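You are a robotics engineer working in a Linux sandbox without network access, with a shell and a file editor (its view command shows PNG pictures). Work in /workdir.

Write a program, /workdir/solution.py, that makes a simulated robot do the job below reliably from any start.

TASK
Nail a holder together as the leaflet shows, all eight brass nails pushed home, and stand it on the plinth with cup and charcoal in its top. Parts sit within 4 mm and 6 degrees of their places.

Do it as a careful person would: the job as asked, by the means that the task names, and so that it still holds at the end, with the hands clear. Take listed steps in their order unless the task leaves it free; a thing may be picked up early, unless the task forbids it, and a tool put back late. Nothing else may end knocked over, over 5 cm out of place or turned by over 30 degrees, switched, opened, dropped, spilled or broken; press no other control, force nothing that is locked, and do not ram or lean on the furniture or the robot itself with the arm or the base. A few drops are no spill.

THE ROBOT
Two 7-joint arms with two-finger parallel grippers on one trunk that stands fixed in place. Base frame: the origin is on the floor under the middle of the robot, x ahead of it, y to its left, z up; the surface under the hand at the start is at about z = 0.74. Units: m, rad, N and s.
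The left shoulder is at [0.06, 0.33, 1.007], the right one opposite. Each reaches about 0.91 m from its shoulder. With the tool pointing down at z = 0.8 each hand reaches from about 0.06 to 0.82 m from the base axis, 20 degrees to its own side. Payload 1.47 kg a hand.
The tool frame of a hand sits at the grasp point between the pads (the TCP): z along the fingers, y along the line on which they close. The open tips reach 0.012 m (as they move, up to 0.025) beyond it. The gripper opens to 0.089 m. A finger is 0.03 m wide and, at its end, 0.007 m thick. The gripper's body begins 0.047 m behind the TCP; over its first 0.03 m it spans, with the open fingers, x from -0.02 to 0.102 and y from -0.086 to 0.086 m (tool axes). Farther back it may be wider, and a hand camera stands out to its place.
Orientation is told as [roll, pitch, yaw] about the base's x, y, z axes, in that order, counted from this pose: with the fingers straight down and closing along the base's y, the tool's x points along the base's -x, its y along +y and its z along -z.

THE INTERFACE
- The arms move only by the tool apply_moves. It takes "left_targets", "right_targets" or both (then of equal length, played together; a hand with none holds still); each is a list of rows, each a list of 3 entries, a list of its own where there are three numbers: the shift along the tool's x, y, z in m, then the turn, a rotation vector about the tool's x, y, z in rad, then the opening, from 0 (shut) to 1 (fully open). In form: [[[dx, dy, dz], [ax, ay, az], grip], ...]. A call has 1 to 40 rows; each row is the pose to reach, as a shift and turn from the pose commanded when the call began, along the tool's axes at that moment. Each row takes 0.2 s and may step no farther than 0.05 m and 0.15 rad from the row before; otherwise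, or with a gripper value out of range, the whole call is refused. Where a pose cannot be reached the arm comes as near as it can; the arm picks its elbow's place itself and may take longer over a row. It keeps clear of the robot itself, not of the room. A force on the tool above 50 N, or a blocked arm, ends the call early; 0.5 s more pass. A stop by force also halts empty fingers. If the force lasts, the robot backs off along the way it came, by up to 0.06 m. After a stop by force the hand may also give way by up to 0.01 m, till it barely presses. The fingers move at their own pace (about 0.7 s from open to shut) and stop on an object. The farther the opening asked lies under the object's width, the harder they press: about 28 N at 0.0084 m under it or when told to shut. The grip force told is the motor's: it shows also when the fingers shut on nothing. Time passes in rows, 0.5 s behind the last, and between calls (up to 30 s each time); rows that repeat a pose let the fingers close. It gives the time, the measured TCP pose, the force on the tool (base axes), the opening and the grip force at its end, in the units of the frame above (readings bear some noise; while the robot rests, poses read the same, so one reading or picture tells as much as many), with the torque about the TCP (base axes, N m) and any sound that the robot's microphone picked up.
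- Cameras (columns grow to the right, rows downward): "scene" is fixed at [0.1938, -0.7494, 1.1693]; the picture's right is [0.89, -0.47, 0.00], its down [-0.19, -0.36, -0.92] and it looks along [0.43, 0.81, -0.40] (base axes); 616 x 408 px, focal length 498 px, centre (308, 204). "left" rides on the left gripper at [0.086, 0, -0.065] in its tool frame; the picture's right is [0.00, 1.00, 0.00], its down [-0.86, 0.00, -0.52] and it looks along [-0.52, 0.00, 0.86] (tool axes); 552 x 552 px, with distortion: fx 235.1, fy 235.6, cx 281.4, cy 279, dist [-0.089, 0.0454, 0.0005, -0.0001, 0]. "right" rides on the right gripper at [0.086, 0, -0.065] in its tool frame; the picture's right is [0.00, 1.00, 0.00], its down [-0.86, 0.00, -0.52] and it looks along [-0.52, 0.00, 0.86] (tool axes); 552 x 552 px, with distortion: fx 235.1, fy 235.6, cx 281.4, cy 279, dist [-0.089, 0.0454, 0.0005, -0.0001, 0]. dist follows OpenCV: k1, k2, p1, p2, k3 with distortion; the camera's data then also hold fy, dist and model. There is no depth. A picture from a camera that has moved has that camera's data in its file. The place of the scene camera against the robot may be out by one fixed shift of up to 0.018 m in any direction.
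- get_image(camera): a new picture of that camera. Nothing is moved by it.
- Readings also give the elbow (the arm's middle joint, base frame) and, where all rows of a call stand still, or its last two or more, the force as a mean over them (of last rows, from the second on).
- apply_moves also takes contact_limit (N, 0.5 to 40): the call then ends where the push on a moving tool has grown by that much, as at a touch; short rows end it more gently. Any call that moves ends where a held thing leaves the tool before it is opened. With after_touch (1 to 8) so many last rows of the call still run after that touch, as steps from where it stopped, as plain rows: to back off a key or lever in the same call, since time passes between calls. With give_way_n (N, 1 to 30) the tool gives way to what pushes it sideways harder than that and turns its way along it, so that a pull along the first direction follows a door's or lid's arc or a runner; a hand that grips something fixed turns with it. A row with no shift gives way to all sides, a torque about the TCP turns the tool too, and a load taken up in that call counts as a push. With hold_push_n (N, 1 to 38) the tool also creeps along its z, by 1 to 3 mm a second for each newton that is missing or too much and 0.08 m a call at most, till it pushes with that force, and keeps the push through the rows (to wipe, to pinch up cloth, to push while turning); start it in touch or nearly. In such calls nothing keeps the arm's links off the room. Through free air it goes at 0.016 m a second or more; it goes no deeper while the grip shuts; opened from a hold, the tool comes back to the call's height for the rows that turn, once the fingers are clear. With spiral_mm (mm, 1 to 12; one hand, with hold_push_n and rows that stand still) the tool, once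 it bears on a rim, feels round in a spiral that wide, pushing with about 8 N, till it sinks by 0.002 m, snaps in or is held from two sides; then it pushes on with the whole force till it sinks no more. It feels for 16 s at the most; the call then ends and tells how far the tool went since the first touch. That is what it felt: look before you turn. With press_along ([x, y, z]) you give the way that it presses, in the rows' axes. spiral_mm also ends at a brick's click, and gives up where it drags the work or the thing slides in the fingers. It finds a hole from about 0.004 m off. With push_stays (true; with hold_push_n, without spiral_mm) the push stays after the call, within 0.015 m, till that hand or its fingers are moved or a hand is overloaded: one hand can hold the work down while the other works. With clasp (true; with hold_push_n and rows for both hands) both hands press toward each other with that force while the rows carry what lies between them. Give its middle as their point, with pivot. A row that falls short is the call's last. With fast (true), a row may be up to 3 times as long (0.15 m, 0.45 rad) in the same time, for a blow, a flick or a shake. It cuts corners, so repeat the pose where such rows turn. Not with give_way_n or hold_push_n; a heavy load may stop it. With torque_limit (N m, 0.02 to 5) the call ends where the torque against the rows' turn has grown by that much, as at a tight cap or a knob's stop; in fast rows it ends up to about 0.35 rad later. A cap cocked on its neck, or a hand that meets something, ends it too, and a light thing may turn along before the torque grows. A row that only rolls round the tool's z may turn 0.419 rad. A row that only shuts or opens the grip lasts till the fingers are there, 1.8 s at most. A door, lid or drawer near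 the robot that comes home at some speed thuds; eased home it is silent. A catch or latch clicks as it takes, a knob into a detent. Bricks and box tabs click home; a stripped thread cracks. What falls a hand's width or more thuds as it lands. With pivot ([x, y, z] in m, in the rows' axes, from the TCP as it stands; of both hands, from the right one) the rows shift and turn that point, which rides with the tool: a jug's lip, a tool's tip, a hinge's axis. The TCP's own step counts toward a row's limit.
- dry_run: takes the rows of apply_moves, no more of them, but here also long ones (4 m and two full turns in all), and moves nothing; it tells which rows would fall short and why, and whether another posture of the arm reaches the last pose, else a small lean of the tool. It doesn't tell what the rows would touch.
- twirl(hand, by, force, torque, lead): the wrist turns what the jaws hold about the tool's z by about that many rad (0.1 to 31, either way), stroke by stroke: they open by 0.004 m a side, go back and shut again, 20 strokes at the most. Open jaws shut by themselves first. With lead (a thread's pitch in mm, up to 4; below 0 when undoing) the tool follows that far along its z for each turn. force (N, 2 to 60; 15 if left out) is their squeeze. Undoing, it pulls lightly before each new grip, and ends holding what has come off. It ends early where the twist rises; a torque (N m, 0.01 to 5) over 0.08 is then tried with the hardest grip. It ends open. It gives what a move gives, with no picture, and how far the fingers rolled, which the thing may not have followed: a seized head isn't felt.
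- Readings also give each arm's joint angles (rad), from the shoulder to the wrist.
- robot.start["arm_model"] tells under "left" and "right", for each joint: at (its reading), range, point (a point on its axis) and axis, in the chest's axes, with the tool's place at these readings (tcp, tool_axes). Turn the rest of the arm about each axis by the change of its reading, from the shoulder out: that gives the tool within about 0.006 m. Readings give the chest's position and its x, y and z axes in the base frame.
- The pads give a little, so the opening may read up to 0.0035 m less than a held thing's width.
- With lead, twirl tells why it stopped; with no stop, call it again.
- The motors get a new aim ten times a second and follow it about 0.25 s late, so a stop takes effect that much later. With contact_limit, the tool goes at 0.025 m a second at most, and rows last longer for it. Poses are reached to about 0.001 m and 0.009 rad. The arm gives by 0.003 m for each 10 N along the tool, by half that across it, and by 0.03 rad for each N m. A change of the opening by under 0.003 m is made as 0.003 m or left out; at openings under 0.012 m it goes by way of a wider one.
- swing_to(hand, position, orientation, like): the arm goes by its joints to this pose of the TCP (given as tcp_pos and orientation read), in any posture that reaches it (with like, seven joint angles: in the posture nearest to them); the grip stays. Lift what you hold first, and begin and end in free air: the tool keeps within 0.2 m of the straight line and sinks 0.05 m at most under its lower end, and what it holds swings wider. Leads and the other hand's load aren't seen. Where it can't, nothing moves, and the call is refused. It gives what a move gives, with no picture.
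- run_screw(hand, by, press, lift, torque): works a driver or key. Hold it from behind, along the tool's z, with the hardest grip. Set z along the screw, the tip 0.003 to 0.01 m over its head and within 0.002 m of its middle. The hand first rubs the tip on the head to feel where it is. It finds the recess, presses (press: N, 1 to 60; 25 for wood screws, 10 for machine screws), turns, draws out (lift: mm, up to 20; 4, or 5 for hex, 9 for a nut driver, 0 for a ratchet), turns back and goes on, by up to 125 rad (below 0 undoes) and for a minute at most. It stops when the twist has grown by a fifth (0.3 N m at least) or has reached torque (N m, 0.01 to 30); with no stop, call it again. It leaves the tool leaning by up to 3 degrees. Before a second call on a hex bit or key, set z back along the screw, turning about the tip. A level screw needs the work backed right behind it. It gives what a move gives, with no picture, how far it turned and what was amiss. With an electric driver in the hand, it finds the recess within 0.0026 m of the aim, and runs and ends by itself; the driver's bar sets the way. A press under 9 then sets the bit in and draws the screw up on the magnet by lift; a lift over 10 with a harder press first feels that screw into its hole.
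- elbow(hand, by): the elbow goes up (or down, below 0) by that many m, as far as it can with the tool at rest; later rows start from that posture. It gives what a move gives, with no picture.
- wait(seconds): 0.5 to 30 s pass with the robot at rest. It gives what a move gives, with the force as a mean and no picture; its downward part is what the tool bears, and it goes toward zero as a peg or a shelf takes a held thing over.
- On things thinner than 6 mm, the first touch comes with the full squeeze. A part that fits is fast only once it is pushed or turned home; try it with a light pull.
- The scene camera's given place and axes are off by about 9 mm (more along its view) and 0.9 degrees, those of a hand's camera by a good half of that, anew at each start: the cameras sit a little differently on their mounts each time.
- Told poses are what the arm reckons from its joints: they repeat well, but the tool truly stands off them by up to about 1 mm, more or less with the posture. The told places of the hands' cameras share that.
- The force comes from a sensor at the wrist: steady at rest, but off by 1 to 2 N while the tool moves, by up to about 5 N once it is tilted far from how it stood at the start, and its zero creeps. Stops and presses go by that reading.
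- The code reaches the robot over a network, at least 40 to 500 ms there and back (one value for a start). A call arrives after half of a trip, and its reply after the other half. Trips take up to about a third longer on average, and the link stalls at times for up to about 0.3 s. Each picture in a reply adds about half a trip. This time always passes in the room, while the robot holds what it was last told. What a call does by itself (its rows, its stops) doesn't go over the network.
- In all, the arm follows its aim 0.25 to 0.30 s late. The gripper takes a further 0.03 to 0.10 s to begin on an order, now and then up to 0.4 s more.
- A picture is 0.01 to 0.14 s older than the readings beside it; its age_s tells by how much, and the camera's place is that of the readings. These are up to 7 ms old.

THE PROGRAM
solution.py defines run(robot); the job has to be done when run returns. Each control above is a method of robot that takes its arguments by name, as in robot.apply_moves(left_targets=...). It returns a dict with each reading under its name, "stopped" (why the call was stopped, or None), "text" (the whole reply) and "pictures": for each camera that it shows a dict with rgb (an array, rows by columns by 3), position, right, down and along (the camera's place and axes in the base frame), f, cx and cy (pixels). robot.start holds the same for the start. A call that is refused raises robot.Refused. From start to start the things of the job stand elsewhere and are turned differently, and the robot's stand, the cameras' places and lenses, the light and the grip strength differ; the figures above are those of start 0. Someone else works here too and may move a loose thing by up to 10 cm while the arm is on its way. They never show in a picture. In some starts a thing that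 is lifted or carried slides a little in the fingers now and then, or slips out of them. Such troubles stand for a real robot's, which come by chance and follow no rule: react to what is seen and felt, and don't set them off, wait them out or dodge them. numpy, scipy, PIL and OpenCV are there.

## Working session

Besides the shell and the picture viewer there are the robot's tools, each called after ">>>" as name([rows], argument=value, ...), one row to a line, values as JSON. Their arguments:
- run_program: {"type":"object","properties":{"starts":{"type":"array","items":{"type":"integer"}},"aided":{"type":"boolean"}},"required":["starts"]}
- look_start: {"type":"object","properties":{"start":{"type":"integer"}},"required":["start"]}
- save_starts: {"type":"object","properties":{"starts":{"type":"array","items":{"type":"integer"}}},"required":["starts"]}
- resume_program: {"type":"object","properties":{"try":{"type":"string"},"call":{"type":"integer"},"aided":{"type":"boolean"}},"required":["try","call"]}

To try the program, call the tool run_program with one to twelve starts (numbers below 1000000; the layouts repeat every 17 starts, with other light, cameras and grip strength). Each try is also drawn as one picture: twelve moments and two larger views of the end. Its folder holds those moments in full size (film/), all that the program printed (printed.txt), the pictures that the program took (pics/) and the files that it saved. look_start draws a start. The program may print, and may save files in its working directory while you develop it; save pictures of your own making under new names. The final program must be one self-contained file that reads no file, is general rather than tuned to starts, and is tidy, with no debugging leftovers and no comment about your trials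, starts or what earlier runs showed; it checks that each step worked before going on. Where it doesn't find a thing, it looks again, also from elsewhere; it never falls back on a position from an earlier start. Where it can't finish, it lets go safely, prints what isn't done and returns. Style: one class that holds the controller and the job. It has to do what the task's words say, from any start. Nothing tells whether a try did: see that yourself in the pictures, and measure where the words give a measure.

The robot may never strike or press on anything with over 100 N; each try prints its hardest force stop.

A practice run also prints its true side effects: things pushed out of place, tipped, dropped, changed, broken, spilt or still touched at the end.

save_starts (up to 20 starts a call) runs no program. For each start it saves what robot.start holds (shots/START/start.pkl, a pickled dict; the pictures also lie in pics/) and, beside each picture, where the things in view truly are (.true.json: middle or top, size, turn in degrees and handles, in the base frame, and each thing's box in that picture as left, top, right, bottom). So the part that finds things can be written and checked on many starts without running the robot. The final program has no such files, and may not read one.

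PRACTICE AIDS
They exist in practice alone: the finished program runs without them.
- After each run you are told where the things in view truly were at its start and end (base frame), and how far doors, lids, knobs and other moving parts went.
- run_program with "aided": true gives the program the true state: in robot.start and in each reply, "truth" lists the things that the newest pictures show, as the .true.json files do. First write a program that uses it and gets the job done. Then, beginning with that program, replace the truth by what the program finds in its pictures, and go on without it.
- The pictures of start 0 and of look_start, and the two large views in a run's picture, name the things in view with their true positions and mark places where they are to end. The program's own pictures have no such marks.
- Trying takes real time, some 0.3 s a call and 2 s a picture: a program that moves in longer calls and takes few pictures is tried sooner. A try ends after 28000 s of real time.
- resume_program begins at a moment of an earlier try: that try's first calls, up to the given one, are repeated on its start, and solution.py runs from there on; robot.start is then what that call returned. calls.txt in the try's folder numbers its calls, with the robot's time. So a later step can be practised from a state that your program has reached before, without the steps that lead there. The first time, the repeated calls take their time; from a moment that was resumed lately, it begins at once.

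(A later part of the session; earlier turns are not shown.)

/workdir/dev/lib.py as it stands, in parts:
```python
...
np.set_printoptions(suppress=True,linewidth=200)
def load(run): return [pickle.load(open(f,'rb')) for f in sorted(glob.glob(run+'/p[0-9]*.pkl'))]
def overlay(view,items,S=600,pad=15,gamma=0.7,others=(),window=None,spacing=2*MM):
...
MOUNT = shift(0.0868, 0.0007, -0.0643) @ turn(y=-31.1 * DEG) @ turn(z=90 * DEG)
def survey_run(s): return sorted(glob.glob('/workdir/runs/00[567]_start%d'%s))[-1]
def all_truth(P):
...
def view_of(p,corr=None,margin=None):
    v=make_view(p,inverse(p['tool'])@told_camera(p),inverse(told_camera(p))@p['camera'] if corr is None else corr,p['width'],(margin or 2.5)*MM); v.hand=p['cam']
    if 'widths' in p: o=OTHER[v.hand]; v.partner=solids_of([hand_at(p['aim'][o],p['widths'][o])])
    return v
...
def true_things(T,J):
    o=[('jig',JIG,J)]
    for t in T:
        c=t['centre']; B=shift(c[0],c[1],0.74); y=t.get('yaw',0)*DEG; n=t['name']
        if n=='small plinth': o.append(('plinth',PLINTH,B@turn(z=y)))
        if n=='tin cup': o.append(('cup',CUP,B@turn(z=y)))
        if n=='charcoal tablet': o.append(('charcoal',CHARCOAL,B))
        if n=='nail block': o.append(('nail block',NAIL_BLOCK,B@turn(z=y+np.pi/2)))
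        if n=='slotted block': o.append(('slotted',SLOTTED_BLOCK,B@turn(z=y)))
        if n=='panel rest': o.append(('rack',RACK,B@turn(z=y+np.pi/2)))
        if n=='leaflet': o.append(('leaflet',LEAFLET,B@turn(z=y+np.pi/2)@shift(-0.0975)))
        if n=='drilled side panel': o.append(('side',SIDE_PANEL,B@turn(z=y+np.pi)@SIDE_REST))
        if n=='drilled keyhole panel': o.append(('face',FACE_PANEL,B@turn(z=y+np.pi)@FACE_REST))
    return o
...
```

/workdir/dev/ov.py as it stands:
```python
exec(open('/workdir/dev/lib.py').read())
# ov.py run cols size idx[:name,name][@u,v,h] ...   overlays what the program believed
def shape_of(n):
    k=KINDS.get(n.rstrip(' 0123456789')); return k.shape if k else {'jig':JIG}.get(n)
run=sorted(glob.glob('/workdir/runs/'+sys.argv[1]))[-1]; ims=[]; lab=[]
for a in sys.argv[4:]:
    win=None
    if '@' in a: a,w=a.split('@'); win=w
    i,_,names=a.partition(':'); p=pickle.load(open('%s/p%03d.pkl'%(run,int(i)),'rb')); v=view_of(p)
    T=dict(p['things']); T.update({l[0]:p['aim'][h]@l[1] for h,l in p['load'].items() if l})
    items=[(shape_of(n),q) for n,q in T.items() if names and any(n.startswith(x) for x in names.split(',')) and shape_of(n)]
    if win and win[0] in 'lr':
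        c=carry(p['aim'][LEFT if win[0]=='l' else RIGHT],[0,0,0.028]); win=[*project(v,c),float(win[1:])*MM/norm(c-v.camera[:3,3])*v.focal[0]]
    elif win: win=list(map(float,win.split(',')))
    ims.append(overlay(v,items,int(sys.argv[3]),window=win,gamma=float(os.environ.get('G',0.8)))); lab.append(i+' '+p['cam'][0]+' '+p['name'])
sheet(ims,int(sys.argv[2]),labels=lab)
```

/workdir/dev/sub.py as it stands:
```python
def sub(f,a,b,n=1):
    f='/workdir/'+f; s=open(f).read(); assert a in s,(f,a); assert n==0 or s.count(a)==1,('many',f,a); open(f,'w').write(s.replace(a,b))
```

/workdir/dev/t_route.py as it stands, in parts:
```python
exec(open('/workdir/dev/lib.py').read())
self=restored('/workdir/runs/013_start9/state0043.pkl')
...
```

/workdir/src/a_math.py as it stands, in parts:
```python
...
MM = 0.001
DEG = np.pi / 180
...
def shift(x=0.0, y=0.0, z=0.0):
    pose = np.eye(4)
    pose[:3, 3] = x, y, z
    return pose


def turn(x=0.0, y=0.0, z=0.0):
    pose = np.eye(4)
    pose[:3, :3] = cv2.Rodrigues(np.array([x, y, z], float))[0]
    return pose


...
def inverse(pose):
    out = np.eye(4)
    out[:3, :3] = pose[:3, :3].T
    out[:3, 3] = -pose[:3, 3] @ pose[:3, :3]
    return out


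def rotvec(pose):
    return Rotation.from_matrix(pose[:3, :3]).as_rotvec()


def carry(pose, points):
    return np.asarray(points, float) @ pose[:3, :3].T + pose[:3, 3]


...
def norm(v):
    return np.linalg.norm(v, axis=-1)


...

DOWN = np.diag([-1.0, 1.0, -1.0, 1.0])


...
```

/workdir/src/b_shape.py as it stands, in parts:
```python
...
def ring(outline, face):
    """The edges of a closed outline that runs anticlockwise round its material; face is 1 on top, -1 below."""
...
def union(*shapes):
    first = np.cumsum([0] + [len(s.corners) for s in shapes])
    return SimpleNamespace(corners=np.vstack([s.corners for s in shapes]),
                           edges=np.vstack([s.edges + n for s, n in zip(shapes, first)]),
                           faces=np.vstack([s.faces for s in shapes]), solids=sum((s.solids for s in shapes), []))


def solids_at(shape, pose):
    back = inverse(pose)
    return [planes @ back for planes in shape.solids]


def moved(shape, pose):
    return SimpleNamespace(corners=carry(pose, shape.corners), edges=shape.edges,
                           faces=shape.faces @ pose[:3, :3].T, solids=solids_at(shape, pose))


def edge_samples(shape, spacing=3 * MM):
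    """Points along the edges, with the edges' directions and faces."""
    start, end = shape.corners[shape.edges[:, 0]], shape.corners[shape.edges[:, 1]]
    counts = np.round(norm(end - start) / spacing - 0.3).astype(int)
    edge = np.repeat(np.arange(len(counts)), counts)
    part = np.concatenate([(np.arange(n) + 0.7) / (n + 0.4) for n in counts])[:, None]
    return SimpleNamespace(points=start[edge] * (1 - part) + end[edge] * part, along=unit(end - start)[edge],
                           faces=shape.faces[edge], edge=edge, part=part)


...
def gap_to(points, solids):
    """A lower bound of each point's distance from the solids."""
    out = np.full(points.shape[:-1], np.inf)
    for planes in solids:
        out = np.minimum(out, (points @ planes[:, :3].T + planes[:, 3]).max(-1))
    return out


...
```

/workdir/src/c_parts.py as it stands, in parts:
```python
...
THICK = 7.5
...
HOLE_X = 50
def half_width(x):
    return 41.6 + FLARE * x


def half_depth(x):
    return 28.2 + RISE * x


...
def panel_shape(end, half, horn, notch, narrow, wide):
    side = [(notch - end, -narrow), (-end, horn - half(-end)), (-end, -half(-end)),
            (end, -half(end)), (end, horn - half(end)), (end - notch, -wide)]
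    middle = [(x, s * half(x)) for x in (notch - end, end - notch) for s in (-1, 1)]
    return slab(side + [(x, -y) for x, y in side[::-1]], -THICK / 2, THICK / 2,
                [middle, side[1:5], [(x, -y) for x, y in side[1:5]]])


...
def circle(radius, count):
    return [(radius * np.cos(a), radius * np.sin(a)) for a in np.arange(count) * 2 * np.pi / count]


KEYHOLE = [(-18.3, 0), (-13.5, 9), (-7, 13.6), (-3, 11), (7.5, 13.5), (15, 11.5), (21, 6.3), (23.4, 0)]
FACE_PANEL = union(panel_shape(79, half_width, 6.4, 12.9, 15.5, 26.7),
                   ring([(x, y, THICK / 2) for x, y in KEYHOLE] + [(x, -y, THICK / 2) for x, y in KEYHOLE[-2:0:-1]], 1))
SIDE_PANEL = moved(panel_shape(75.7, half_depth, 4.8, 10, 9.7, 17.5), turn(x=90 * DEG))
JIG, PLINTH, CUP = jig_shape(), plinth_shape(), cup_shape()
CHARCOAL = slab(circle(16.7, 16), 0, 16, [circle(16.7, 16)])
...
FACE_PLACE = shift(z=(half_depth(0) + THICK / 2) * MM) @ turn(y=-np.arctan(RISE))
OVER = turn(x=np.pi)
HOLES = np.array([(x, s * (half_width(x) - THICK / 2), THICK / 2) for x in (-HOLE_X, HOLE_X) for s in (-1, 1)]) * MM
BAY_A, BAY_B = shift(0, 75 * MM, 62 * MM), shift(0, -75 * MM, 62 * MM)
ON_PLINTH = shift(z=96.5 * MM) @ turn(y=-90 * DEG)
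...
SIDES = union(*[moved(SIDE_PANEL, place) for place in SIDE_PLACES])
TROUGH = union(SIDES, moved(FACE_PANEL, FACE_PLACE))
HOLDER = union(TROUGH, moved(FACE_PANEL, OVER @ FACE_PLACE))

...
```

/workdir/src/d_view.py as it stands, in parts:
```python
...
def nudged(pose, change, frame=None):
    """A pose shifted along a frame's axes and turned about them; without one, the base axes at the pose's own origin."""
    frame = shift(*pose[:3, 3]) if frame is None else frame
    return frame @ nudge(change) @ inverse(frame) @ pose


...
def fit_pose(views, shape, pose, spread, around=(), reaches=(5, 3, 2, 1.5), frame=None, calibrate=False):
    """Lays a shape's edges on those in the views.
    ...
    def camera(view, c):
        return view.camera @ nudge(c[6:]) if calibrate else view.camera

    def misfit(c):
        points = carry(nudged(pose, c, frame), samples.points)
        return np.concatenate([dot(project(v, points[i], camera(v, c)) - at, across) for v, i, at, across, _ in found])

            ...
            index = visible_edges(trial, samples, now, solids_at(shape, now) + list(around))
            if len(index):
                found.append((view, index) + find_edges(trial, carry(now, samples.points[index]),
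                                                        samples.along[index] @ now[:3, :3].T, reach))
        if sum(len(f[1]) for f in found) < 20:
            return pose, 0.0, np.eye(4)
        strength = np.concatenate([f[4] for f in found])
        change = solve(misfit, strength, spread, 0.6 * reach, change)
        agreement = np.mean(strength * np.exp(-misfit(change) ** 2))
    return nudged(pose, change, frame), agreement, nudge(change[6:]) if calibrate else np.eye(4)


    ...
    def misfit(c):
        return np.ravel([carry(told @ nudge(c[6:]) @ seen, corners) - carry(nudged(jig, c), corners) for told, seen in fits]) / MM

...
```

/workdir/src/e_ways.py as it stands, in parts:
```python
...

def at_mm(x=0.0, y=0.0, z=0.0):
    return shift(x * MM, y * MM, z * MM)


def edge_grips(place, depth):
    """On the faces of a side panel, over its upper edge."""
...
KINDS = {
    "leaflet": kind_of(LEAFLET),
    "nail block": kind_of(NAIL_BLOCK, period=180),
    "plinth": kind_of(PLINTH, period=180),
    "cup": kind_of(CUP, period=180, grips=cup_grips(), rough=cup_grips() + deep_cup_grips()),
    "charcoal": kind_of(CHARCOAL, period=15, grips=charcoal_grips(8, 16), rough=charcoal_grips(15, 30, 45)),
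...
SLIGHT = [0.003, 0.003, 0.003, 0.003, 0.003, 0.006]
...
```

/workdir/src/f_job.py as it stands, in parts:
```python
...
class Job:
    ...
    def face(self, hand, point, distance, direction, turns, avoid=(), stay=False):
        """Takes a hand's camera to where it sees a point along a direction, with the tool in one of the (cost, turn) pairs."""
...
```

```bash
cd /workdir; for s in 13 7 9 10 4; do echo == $s; grep -E "pic .* l pictures<set_nail| hole |in hand|missed its|pushed to|refit nail.*\[-?1[67]" runs/014_start$s/log.txt | awk '/pic/{printf "\n%s ", $5} / hole /{printf "%s ", $0} /refit/{printf "like %s ", $6} /in hand/{printf "%s %s %s ", $5,$6,$7} /missed/{printf "MISSED"} /pushed/{printf "ok"}' | sed -E 's/#[0-9]+ [0-9]+s //; s/(\.[0-9]{2})[0-9]+/\1/g'; echo; done; python3 dev/ov.py 014_start13 4 400 32@l25 33@l25 34@l25 35@l25
```

```text
== 13
like 0.94 
32 hole [-0.49 0.09 -0.03] 0.25 [-0.99 -0.00 -0.06] 0.05 like 0.58 <[3 0.2 16.7] MISSED
34 hole [-0.49 0.19 -0.03] 0.26 [-0.59 0.09 -0.03] 0.24 like 0.64 <[0.8 0.1 19.3] ok
== 7
like 0.94 
31 hole [-0.59 0.29 -0.03] 0.33 [-0.79 0.29 -0.05] 0.12 like 0.72 <[0.3 0.2 22.5] ok
38 hole [-0.2 0.29 -0.01] 0.36 [-1.39 -0.20 -0.08] 0.03 like 0.79 <[0.7 -0 21.3] oklike 0.94 
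== 9
like 0.94 
31 hole [-0.39 0.30 -0.02] 0.38 [-0.99 0.30 -0.06] 0.06 like 0.78 <[0.9 -0.1 20.8] oklike 0.93 
37 hole [-0.29 0.10 -0.01] 0.33 [-0.99 1.70 -0.06] 0.02 like 0.71 <[0.5 0.3 21.4] ok
43 hole [-0.59 0.30 -0.03] 0.39 [-0.99 0.80 -0.06] 0.05 like 0.82 <[1.3 -0.1 20.5] ok
49 hole [-0.49 -0.00 -0.02] 0.37 [-0.59 -0.90 -0.03] 0.03 like 0.86 <[0.9 0.1 21.4] ok
== 10

31 hole [-0.59 0.39 -0.03] 0.31 [-0.89 0.79 -0.04] 0.07 like 0.73 <[1.1 0 18.3] oklike 0.95 
37 hole [-0.39 -0.00 -0.02] 0.27 [-0.89 -0.00 -0.05] 0.07 like 0.66 <[2.5 -0 18.3] MISSED
39 hole [-0.39 0.09 -0.02] 0.28 [-0.89 -0.30 -0.05] 0.06 like 0.64 <[8.1 -0.2 12.7] MISSED
41 hole [-0.69 0.09 -0.04] 0.14 [-0.69 0.09 -0.04] 0.09 like 0.80 <[0 0.1 20] ok
49 hole [-0.89 0.09 -0.05] 0.30 [-0.80 1.09 -0.04] 0.06 like 0.84 <[-0.1 -0 22.3] ok
55 hole [-0.29 -0.00 -0.01] 0.30 [-0.59 -0.60 -0.03] 0.06 like 0.70 <[2.4 0.3 18.8] MISSED
57 hole [-0.19 -0.00 -0.01] 0.30 [-0.59 -0.60 -0.03] 0.05 like 0.63 <[8.1 0.2 13] MISSED
59 hole [-0.29 -0.00 -0.01] 0.32 [-0.69 -0.90 -0.04] 0.05 like 0.64 <[2.1 -0.2 18.6] ok
== 4

31 hole [-0.49 0.19 -0.03] 0.32 [-0.59 0.19 -0.03] 0.11 like 0.68 <[-0.1 0.1 21] ok
37 hole [-0.39 -0.00 -0.02] 0.30 [-0.29 -0.40 -0.01] 0.11 like 0.52 <[6.5 0.3 18.3] ok
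39 hole [-0.6 0.19 -0.03] 0.21 [-0.79 -0.30 -0.05] 0.13 like 0.58 <[0.1 0.3 23.6] ok
45 hole [-0.60 0.19 -0.03] 0.28 [-1.00 0.49 -0.06] 0.07 like 0.86 <[0.3 0.2 21.8] ok
51 hole [-0.39 -0.00 -0.02] 0.27 [-0.49 -0.30 -0.02] 0.09 like 0.72 <[0.1 0.2 20.1] ok
```

View /workdir/tmp/m.png

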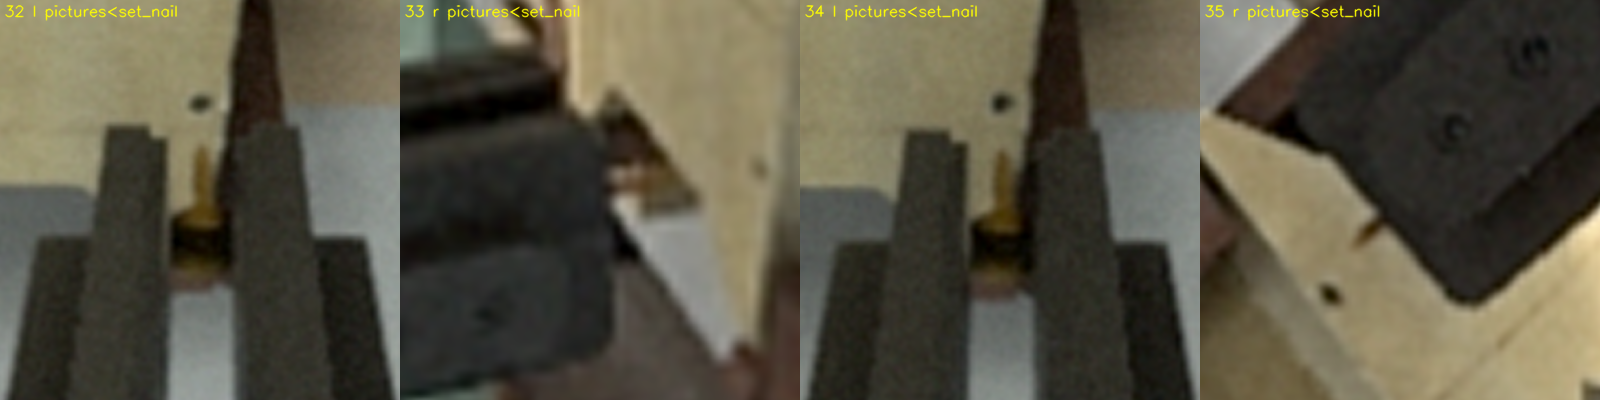

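```bash
cd /workdir && dev/L 014_start9 222 246 200; python3 dev/ov.py 014_start9 3 520 52:trough 53:trough 54:trough 55:trough 56:trough
```

```text
#222 465s move l <[578.9 187.3 894.5] [0.2 3.6 -179.6]> e [-0.3 -0.4 -0.8] F [0.3 0.3 0.1] w 88.8 0
#223 467s swing l <[507.8 146.2 864.6] [-0.4 -0.2 -179.8]> e [0.6 0.8 -0.4] F [0.2 0.3 0.4] w 88.8 0 q [0.4 0.2 -0 2.1 0 0.8 0.4]
#224 467s pic 52 l take<fetch
#224 467s refit trough 0.7713 <[533.7 145.1 802] [0.3 0.1 0.1]> by [0.4904 -0.5088 -0.0388] [-0.0056 -0.0102 -0.0898]
#225 469s move l <[508.3 145.2 864.6] [-0.4 -0.2 -179.8]> e [0.6 0.2 -0.4] F [0.3 0.2 0.2] w 88.8 0.1
#226 472s move l <[508.3 145.3 824.6] [-0.4 -0.2 -179.8]> e [0.6 0.3 -0.3] F [0.2 0.2 0] w 88.8 0
#227 474s move l <[508.4 145.2 824.8] [-0.5 -0.2 -179.9]> e [0.7 0.2 -0.1] F [0.3 0.3 0.5] w 80.8 19.3
#228 478s move l <[507.9 145.3 915.2] [-0.4 -0.2 -179.8]> e [0.2 0.3 0.3] F [0.4 0.1 -1.1] w 80.8 19.2
#229 484s move r <[636.3 10.7 926.6] [65 0.1 14.9]> e [0.5 -0.2 0.2] F [-0.2 -0.6 -0.3] w 23.6 0.1
#230 487s swing l <[273.3 106.6 1002.3] [8.2 -51.2 -134.2]> e [0.4 0.2 0.1] F [0.7 0.1 -1.4] w 80.8 18.8 q [0.2 -0.4 0 2.5 0.8 1.5 0.8]
#231 489s swing l <[373.5 -48.9 940.7] [-90 -59.9 -0.1]> e [0.2 0.1 -0.2] F [0.3 0.4 -1.9] w 80.8 19.1 q [0.2 0.2 0.2 2.5 2 1.4 0.9]
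#232 492s swing r <[414.6 -195.4 945.2] [89.7 -64.7 -0]> e [-0 -0.1 0.2] F [-0.1 -0.5 -0.3] w 23.6 0 q [-0.3 0.2 -0.1 2.5 1.3 1.7 0.9]
#233 492s pic 53 r hand_over<fetch
#234 494s move r <[393.5 -165.1 899.9] [89.9 -64.6 0]> e [0.2 0.1 0.1] F [0 -0.8 -0.1] w 23.6 0.1
#235 494s pic 54 r hand_over<fetch
#235 494s refit trough 0.5587 <[360.1 -67.6 918.2] [89.2 59.7 177.9]> by [-1.1193 3.7756 -0.3309] [0.393 0.2417 -1.4103]
#236 496s move r <[390.6 -161.8 898.6] [90.6 -64.3 -1.9]> e [0.2 -0 0.1] F [-0.1 -0.5 -0.3] w 23.6 0
#237 500s move r <[392.4 -96.4 899] [90.6 -64.3 -1.9]> e [0.4 0.1 0] F [-0.2 -0.8 -0.3] w 23.6 0
#238 502s move r <[392.2 -96.4 899.1] [90.7 -64.4 -1.9]> e [0.2 0.1 0.1] F [-1.3 -0.7 0.3] w 7.6 27.9
#239 503s move l <[374 -48.8 940.4] [-90 -59.9 -0.1]> e [0.7 0.2 -0.5] F [0.4 0.3 -0.7] w 88.8 0.1
#240 504s move l <[373.9 21.6 940.8] [-89.9 -59.9 -0.1]> e [0.6 0.6 -0.1] F [0 0.1 -0.7] w 88.8 0.1
#241 510s swing l <[535.2 150.1 923.9] [-64.9 -0.1 5]> e [-0.2 -0.4 -0.1] F [0.4 0 -0.4] w 88.8 0.1 q [0 0.2 -0 2.2 1.3 1.2 2.4]
#242 513s swing r <[303 -133.3 977] [1.1 -52 134.7]> e [-0.4 0.1 0.2] F [-0.3 -0.4 -1.7] w 7.6 27.9 q [0.3 -0.2 -0.1 2.3 0.7 1.6 0.7]
#243 514s swing r <[534 32.9 929.6] [0.2 -0.1 -175.1]> e [0.7 -0.3 -0.5] F [0 -0.5 -1.5] w 7.6 28.2 q [0.6 0.5 0 1.5 -0 1.2 0.6]
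#244 514s pic 55 r pictures<place
#245 514s pic 56 l pictures<place
#245 514s base jig 0.7342 <[-0.1 -0.1 0.1] [0 0 -0.1]> 0.8384 <[-0.2 0.5 0] [-0 0 -0.1]>
#245 514s refit trough 0.4189 <[542.6 -4.3 903.9] [179.8 0.1 0.2]> by [8.3832 0.7283 2.2288] [-0.0046 0.0531 -0.0002]
#245 514s TROUBLE the trough isn't to be seen in the right hand
#245 514s fetch trough right 0 right 0.0197 <[533.5 33.2 830.2] [-0 -0 -175.2]>
#246 522s swing r <[533.6 33.4 930.1] [0.2 -0.1 -175.1]> e [0.3 0.2 -0] F [-0.3 -0.5 -1.5] w 7.6 27.8 q [0.6 0.5 0 1.5 -0 1.2 0.6]
```

View /workdir/tmp/m.png

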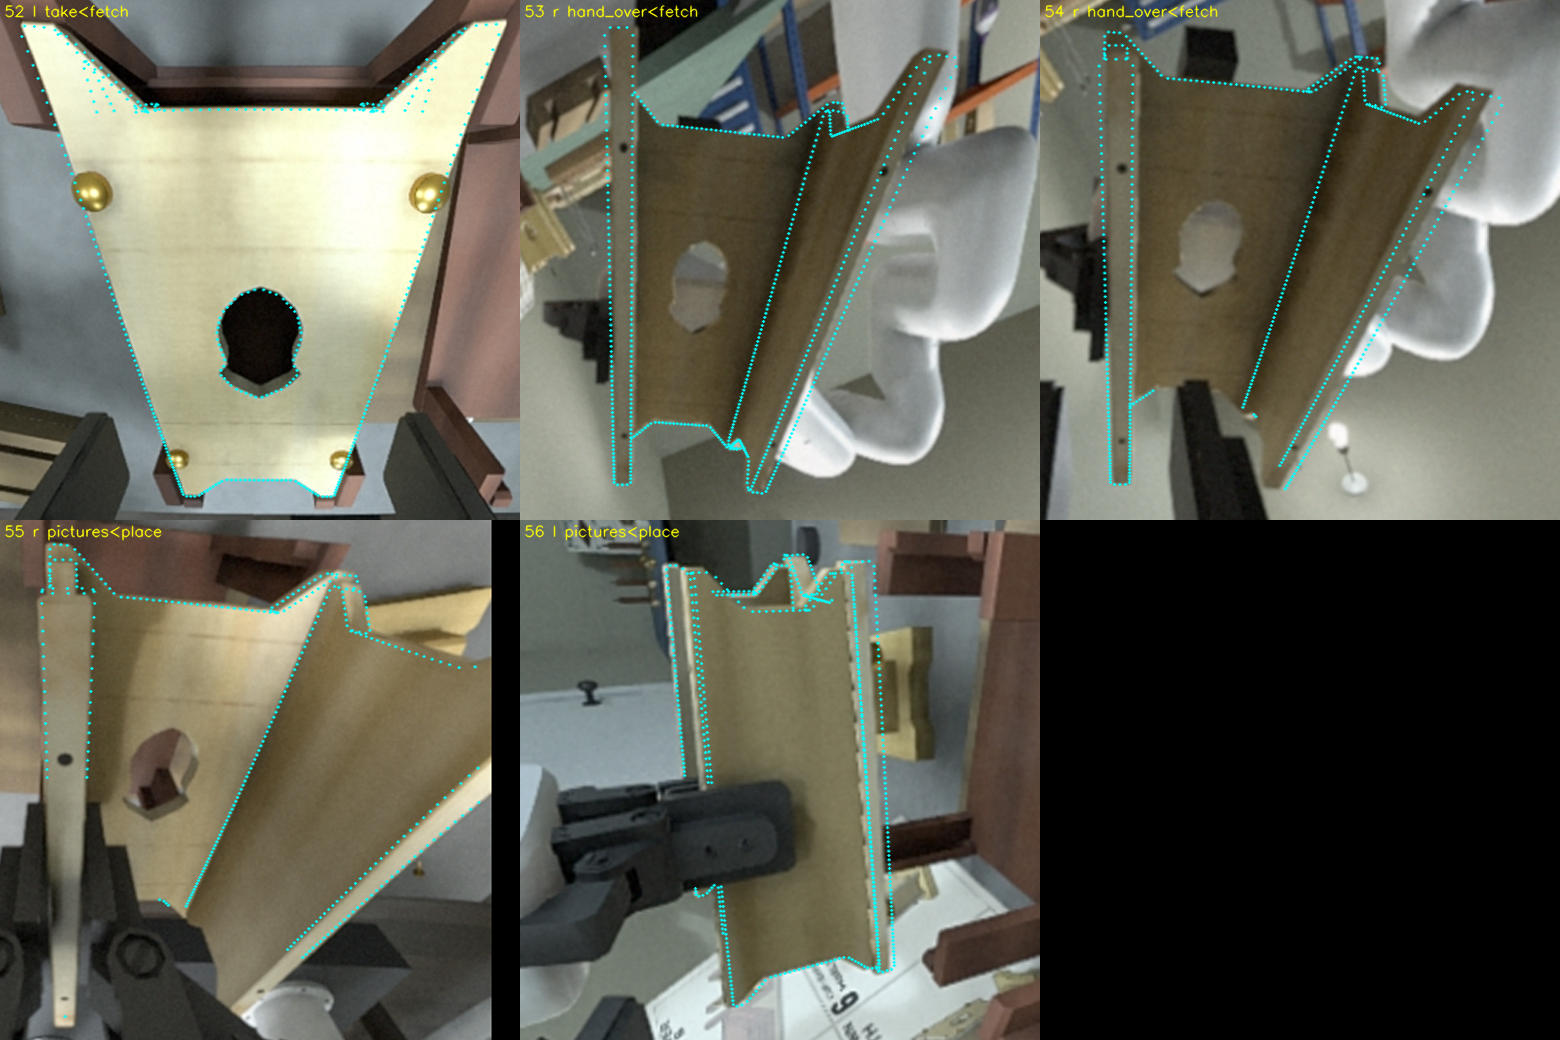

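```bash
cd /workdir && cp -r src tmp/src_014 && python3 - <<'EOF'
exec(open('/workdir/dev/sub.py').read())
f='src/b_shape.py'
sub(f,'''def solids_at(shape, pose):''','''def joined(*parts):
    """Parts as one body, without the seams."""
    def bare(part):
        keep = gap_to(part.corners[part.edges].mean(1), union(*[p for p in parts if p is not part]).solids) > 0.6 * MM
        return SimpleNamespace(corners=part.corners, edges=part.edges[keep], faces=part.faces[keep], solids=part.solids)

    return union(*map(bare, parts))


def solids_at(shape, pose):''')
sub(f,'counts = np.round(norm(end - start) / spacing - 0.3).astype(int)','counts = np.round(norm(end - start) / spacing).astype(int)')
f='src/c_parts.py'
sub(f,'''KEYHOLE = [(-18.3, 0), (-13.5, 9), (-7, 13.6), (-3, 11), (7.5, 13.5), (15, 11.5), (21, 6.3), (23.4, 0)]
FACE_PANEL = union(panel_shape(79, half_width, 6.4, 12.9, 15.5, 26.7),
                   ring([(x, y, THICK / 2) for x, y in KEYHOLE] + [(x, -y, THICK / 2) for x, y in KEYHOLE[-2:0:-1]], 1))
SIDE_PANEL = moved(panel_shape(75.7, half_depth, 4.8, 10, 9.7, 17.5), turn(x=90 * DEG))
''','''def mouths(outline, *poses):
    """The edges of an opening at each pose in the upper face of a part, and likewise in its lower face."""
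    edges = ring([(x, y, 0) for x, y in outline], 1)
    edges.faces[:, 0] = edges.faces[:, 1]
    return union(*[moved(edges, side @ pose) for pose in poses for side in (np.eye(4), OVER)])


KEYHOLE = [(-18.3, 0), (-13.5, 9), (-7, 13.6), (-3, 11), (7.5, 13.5), (15, 11.5), (21, 6.3), (23.4, 0)]
HOLES = np.array([(x, s * (half_width(x) - THICK / 2), THICK / 2) for x in (-HOLE_X, HOLE_X) for s in (-1, 1)]) * MM
FACE_PANEL = union(panel_shape(79, half_width, 6.4, 12.9, 15.5, 26.7), mouths(circle(1.4, 8), *[shift(*hole) for hole in HOLES]),
                   mouths(KEYHOLE + [(x, -y) for x, y in KEYHOLE[-2:0:-1]], at_mm(z=THICK / 2)))
SIDE_PANEL = union(moved(panel_shape(75.7, half_depth, 4.8, 10, 9.7, 17.5), turn(x=90 * DEG)),
                   mouths(circle(1.4, 8), *[at_mm(x, 0, half_depth(x)) for x in (-HOLE_X, HOLE_X)]))
''')
sub(f,'''OVER = turn(x=np.pi)
HOLES = np.array([(x, s * (half_width(x) - THICK / 2), THICK / 2) for x in (-HOLE_X, HOLE_X) for s in (-1, 1)]) * MM
BAY_A''','BAY_A')
sub(f,'''TROUGH = union(SIDES, moved(FACE_PANEL, FACE_PLACE))
HOLDER = union(TROUGH, moved(FACE_PANEL, OVER @ FACE_PLACE))''','''TROUGH = joined(SIDES, moved(FACE_PANEL, FACE_PLACE))
HOLDER = joined(TROUGH, moved(FACE_PANEL, OVER @ FACE_PLACE))''')
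sub('src/e_ways.py','''def at_mm(x=0.0, y=0.0, z=0.0):
    return shift(x * MM, y * MM, z * MM)


''','')
sub('src/a_math.py','''def turn(x=0.0''','''def at_mm(x=0.0, y=0.0, z=0.0):
    return shift(x * MM, y * MM, z * MM)


def turn(x=0.0''')
sub('src/a_math.py','''DOWN = np.diag([-1.0, 1.0, -1.0, 1.0])
''','''DOWN, OVER = turn(y=np.pi), turn(x=np.pi)
''')
f='src/d_view.py'
sub(f,'''        agreement = np.mean(strength * np.exp(-misfit(change) ** 2))
''','''        slack = np.concatenate([np.maximum(0.6 * MM * v.focal[0] / norm(carry(now, samples.points[i]) - v.camera[:3, 3]), 1)
                                for v, i, *_ in found])
        agreement = np.mean(strength * np.exp(-(misfit(change) / slack) ** 2))
''')
EOF
cat > dev/t_held.py <<'EOF'
exec(open('/workdir/dev/lib.py').read())
NAMES={'side':'drilled side panel','keyh':'drilled keyhole panel','trou':'drilled keyhole panel'}
for run in sorted(glob.glob('/workdir/runs/'+sys.argv[1])):
    for f in sorted(glob.glob(run+'/p[0-9]*.pkl')):
        p=pickle.load(open(f,'rb')); h=p['cam']
        if not p['load'][h] or 'nail' in p['load'][h][0] or 'place' not in p['name']: continue
        v=view_of(p); name,lp=p['load'][h]; shape=KINDS[name.rstrip(' 12')].shape; pose=v.tool@lp; J=p['things']['jig']
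        js,ja,_=fit_pose([v],JIG,J,SLIGHT,solids_at(shape,pose),(10,7,5,3,2,1.5))
        Jt=shift(np.round((J[0,3]-0.0333)/0.05)*0.05+0.0333,np.round((J[1,3]-0.0202)/0.05)*0.05+0.0202,0.74)
        fr=v.tool@shift(z=0.02); out=''
        for x,z in ((0,0),(-5,0),(5,0),(0,5)):
            q,a,_=fit_pose([v],shape,nudged(pose,[x*MM,0,z*MM,0,0,0],fr),[0.01,0.002,0.01,0.005,0.1,0.03],(),(12,8,5,3,2,1.5),fr)
            w=Jt@inverse(js)@q@(FACE_PLACE if name=='trough' else np.eye(4))
            t=min([t for t in p['truth'] if t['name']==NAMES[name[:4]]],key=lambda t:norm(t['centre']-w[:3,3]))
            out+=' | %.2f %s'%(a,((w[:3,3]-t['centre'])/MM).round(1))+(str((rotvec(inverse(pose)@q)/DEG).round(1)) if x==z==0 else '')
        print(run[-10:],f[-7:-4],name[:4],'%.2f'%ja,out.replace('  ',' '))
EOF
python3 dev/t_held.py '014*'
```

```text
014_start1 014 side 0.79  | 0.95 [ 0.7 -0. -0.3][-0. -0.4 -0.3] | 0.84 [-3.1 -0.3 -1.9] | 0.80 [ 5.5 0.4 -1.5] | 0.93 [ 0.6 -0. -1.6]
014_start1 019 side 0.74  | 0.94 [0.8 0. 0.3][-0. -0.6 -0.2] | 0.83 [-3.1 0.3 -1.2] | 0.78 [ 5.3 -0.3 -0.9] | 0.89 [ 1. -0. -1.6]
014_start1 024 keyh 0.76  | 0.91 [ 0.4 -0.5 -0.4][0. 0.1 0.3] | 0.91 [ 0.4 -0.5 -0.4] | 0.46 [7.1 0.3 1.5] | 0.91 [ 0.4 -0.5 -0.4]
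14_start10 014 side 0.76  | 0.91 [ 0.3 0.4 -0.4][ 0. -0.4 -0.2] | 0.91 [ 0.3 0.5 -0.4] | 0.74 [ 5.7 0.9 -0.7] | 0.90 [ 0.3 0.4 -0.9]
14_start10 019 side 0.68  | 0.88 [ 0.4 0.9 -0.5][-0. -0.6 -0.3] | 0.88 [ 0.2 0.8 -0.7] | 0.72 [ 5.7 0.5 -1.4] | 0.86 [ 0.3 0.9 -2. ]
14_start10 024 keyh 0.67  | 0.90 [-0.2 -0.3 0.1][ 0.  0.4 -0. ] | 0.90 [-0.2 -0.3 0.1] | 0.49 [3.8 0.1 1.7] | 0.90 [-0.2 -0.3 0.1]
14_start13 014 side 0.74  | 0.89 [ 1.1 -0.1 0.8][-0. -0.1 0. ] | 0.89 [ 1. -0.1 0.7] | 0.66 [5.9 0.5 1.5] | 0.89 [ 0.9 -0.1 0.6]
14_start13 019 side 0.67  | 0.94 [1. 0.2 1.2][-0. -0.5 0.1] | 0.94 [0.9 0.2 1.1] | 0.76 [ 6.7 -0.3 3.8] | 0.94 [0.9 0.2 1.1]
14_start13 024 keyh 0.65  | 0.85 [-0.1 -0. -0.3][-0.  0.3 -0.3] | 0.84 [-0.1 -0. -0.3] | 0.53 [3.5 0.2 0.9] | 0.85 [-0.1 -0. -0.3]
014_start3 014 side 0.81  | 0.90 [ 0.5 -0.1 0.2][ 0. -0.3 0.1] | 0.64 [-4.8 -0. -2.2] | 0.77 [4.4 0.2 2.5] | 0.90 [ 0.4 -0.1 0.1]
014_start3 019 side 0.73  | 0.88 [ 0.9 -0.3 0.8][0. 0. 0.] | 0.64 [-5.  0.3 -3.3] | 0.72 [ 3.7 -0.5 1.7] | 0.88 [ 0.8 -0.3 0.7]
014_start3 024 keyh 0.76  | 0.89 [ 0.1 -0.3 -0.5][-0.  0.2 -0.2] | 0.89 [ 0.1 -0.3 -0.5] | 0.53 [ 3.1 -0.1 0.6] | 0.89 [ 0.1 -0.3 -0.5]
014_start4 014 side 0.71  | 0.94 [ 1. -0.3 0.8][ 0.1 -0.3 0.5] | 0.68 [-6.1 -0.8 -0. ] | 0.78 [6.8 0.4 1. ] | 0.88 [ 0.5 -0.1 -1.3]
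014_start4 019 side 0.69  | 0.88 [ 1. -0.2 0.5][ 0.1 -0.5 0.6] | 0.85 [ 0.5 0.1 -2.4] | 0.76 [ 6. -0.3 -2.3] | 0.88 [ 1. -0.2 0.2]
014_start4 024 keyh 0.69  | 0.89 [0.3 0.8 0.4][-0.1 0.2 0. ] | 0.89 [0.3 0.8 0.4] | 0.46 [4.5 0.5 1.6] | 0.89 [0.3 0.8 0.4]
014_start4 065 trou 0.65  | 0.33 [ 6.6 12.8 3.9][ 0.1 -0.9 -0. ] | 0.25 [11.8 12.7 1.1] | 0.29 [ 1.6 12.9 3.5] | 0.28 [ 7.4 12.9 -2.2]
014_start7 014 side 0.78  | 0.75 [ 0.4 0.3 -2.8][ 0. -1.3 0.1] | 0.68 [-3.8 0.2 -2.2] | 0.70 [ 5.8 1.1 -2.3] | 0.73 [ 0.4 0.8 -4.7]
014_start7 019 side 0.74  | 0.92 [ 0.4 -0.2 0.6][ 0. -0.3 -0. ] | 0.62 [-3.4 0.1 -0.8] | 0.73 [ 4.8 -0.6 2.2] | 0.92 [ 0.4 -0.2 0.6]
014_start7 024 keyh 0.73  | 0.90 [0.3 0.3 0.4][-0.  0.2 -0.1] | 0.90 [0.3 0.3 0.4] | 0.51 [5.1 0.6 2.1] | 0.90 [0.3 0.3 0.4]
014_start9 014 side 0.78  | 0.92 [ 1. -0.2 0.8][-0. -0.4 0.1] | 0.76 [-3.2 -0.4 -3.2] | 0.73 [5.2 0.5 0.6] | 0.91 [ 1. -0.1 0.7]
014_start9 019 side 0.74  | 0.89 [ 0.5 -0.2 0.1][ 0. -0.2 0.1] | 0.74 [-4.5 0.4 -3.3] | 0.75 [ 4.1 -0.4 0.8] | 0.87 [ 0.2 -0.1 -0.2]
014_start9 024 keyh 0.78  | 0.91 [ 0.2 0.1 -0.4][ 0.  0.3 -0.1] | 0.91 [ 0.2 0.1 -0.4] | 0.71 [1.5 0.1 0.1] | 0.91 [ 0.2 0.1 -0.4]
014_start9 055 trou 0.74  | 0.67 [ 0.1 -0.6 -0.2][ 0. -0.4 -0.3] | 0.67 [ 0.1 -0.6 -0.2] | 0.67 [ 0.3 -0.6 -0.2] | 0.44 [-0.6 -0.4 -4.9]
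014_start9 057 trou 0.73  | 0.65 [ 0. -0.8 -0.5][ 0.1 -0.4 -0.3] | 0.62 [-0.4 -1. -0.7] | 0.65 [ 0. -0.7 -0.5] | 0.41 [-0.7 -1.1 -5.6]
014_start9 059 trou 0.73  | 0.65 [-0.1 -0.6 -0.7][ 0.1 -0.4 -0.2] | 0.61 [-0.5 -1. -1. ] | 0.65 [-0. -0.7 -0.7] | 0.41 [-0.7 -1.1 -5.8]
014_start9 061 trou 0.73  | 0.64 [-0.1 -0.7 -0.7][ 0.1 -0.5 -0.2] | 0.64 [-0.1 -0.7 -0.7] | 0.64 [-0.1 -0.7 -0.7] | 0.40 [-0.5 -1.1 -5.7]
014_start9 063 trou 0.73  | 0.63 [-0. -0.7 -0.8][ 0.1 -0.5 -0.2] | 0.59 [-0.5 -1.2 -1.1] | 0.63 [-0. -0.8 -0.8] | 0.41 [-0.7 -1.3 -6. ]
```

```bash
cd /workdir && n=$(grep "STEP turn" runs/014_start4/log.txt | cut -d' ' -f1 | tr -d '#'); dev/L 014_start4 $n $((n+24)) 170 | grep -v refused | tail -24; grep -E "refit trough|pic .*hand_over" runs/014_start10/log.txt | tail -6 | cut -c1-160; python3 dev/ov.py 014_start4 4 400 54:trough 55:trough 56:trough 65:trough
```

```text
#247 529s move l <[456.9 95.2 825.4] [-0.2 0.3 -179.6]> e [-0.4 -0.3 0.7] F [-0.2 -2.2 0] w 80.4 27.5
#248 534s move l <[456.8 96.5 915.2] [-0.2 0.1 -179.6]> e [-0.5 1 0.5] F [0.3 0.5 -1.2] w 80.4 27.2
#249 543s move r <[555.4 51.6 948.7] [0.3 -49.9 104.8]> e [-0.1 -0.2 0.6] F [1.3 -1.8 0.8] w 24.5 0.1
#250 546s swing l <[347.1 35.4 1027.1] [-25.2 -41.4 -86.6]> e [-0.3 0.9 -0.1] F [-0.2 0.8 -1.1] w 80.4 26.5 q [0.2 -0.2 0.1 2.2 0.8 1.4 1.5]
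#251 548s swing l <[450.3 -47.6 998.2] [-90.1 0 0.2]> e [0.7 0.6 0.4] F [-0.6 0.7 -1.4] w 80.4 25.9 q [0 0.2 0.4 2.3 1.8 1.3 2.2]
#252 551s swing r <[696 -73.3 1149.1] [-8.9 -41.1 92.3]> e [-0.7 -0.7 0] F [0.3 -0.2 0] w 24.5 0 q [0.1 0.6 0.1 1 0.6 1.3 1.7]
#253 553s swing r <[598.4 44.7 1207.9] [91 -34.3 12.3]> e [0.3 -0.3 -0] F [0.9 0.3 -0.4] w 24.5 0.1 q [-0.2 0.6 0.6 1.4 1.3 1.4 2.3]
#254 556s swing r <[374.8 -268.5 947.3] [73.2 0.8 -6.4]> e [-0.6 -0 0.2] F [0.3 0.3 0.1] w 24.5 0 q [-0.9 -0.1 0.4 2.6 1.1 1.6 2.2]
#255 557s swing r <[474.4 -194.5 964.8] [89.7 -4.7 0.5]> e [0.2 0.2 -0] F [0.7 -0.2 0] w 24.5 0.1 q [-0.7 0.3 0.5 2.3 1.2 1.6 2.1]
#256 557s pic 55 r hand_over<fetch
#257 558s move r <[424.2 -164.9 960.5] [89.8 -4.7 0.1]> e [-0.1 -0 -0.1] F [0.3 0.2 -0.4] w 24.5 0.1
#258 558s pic 56 r hand_over<fetch
#258 558s refit trough 0.3654 <[413.7 -70 999.1] [89.9 -1.8 176.1]> by [-9.2101 1.2633 1.0426] [0.2483 1.9525 -4.0499]
#258 558s TROUBLE the trough isn't to be seen in the left hand
#258 558s fetch trough left 0 right 0.0239 <[483.4 -16.8 830.2] [-0 -0 -175]>
#259 567s swing l <[449.2 -47.6 998.1] [-90 -0.1 0.2]> e [-0.4 0.6 0.3] F [-0.4 0.7 -1.2] w 80.4 26.3 q [0 0.2 0.3 2.3 1.8 1.3 2.2]
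#260 568s swing r <[473.7 -194.2 964.8] [89.8 -4.9 0.2]> e [0.6 0.4 0.3] F [0.6 0.3 -0.1] w 24.5 0.1 q [-0.9 0.4 0.7 2.3 1.2 1.5 2.1]
#261 568s pic 57 r hand_over<fetch
#262 570s move r <[423.1 -164.6 959.9] [89.7 -4.9 -0]> e [-0.1 0.2 -0.3] F [0.9 0.2 -0.2] w 24.5 0
#263 570s pic 58 r hand_over<fetch
#263 570s refit trough 0.3567 <[413.6 -69.5 998.9] [89.9 -1.7 176.1]> by [-9.2346 1.7638 0.7543] [0.3008 1.8484 -4.0332]
#263 570s TROUBLE the trough isn't to be seen in the left hand
#263 570s fetch trough left 0 right 0.0274 <[483.7 -92.5 830.2] [-0 -0 175.5]>
#264 583s swing l <[443.1 -67.9 1072] [46.7 -51.9 -143.6]> e [0.3 1 0.7] F [-0.4 0.6 -1] w 80.4 26 q [0.8 -0.1 -0.2 2.2 1.4 0.9 0.7]
#288 570s   . pic 63 r hand_over<fetch
#290 571s   . pic 64 r hand_over<fetch
#290 571s refit trough 0.3039 <[405.9 -70.1 971.5] [87.9 58.8 177.7]> by [-5.1068 1.7297 -7.1384] [1.0231 1.4459 -0.6617]
#293 581s   . pic 65 r hand_over<fetch
#295 583s   . pic 66 r hand_over<fetch
#295 583s refit trough 0.6761 <[466.4 -66 992.2] [-94.5 33.4 -8.6]> by [4.2435 6.1136 -0.5297] [-3.4269 3.4353 -6.105]
```

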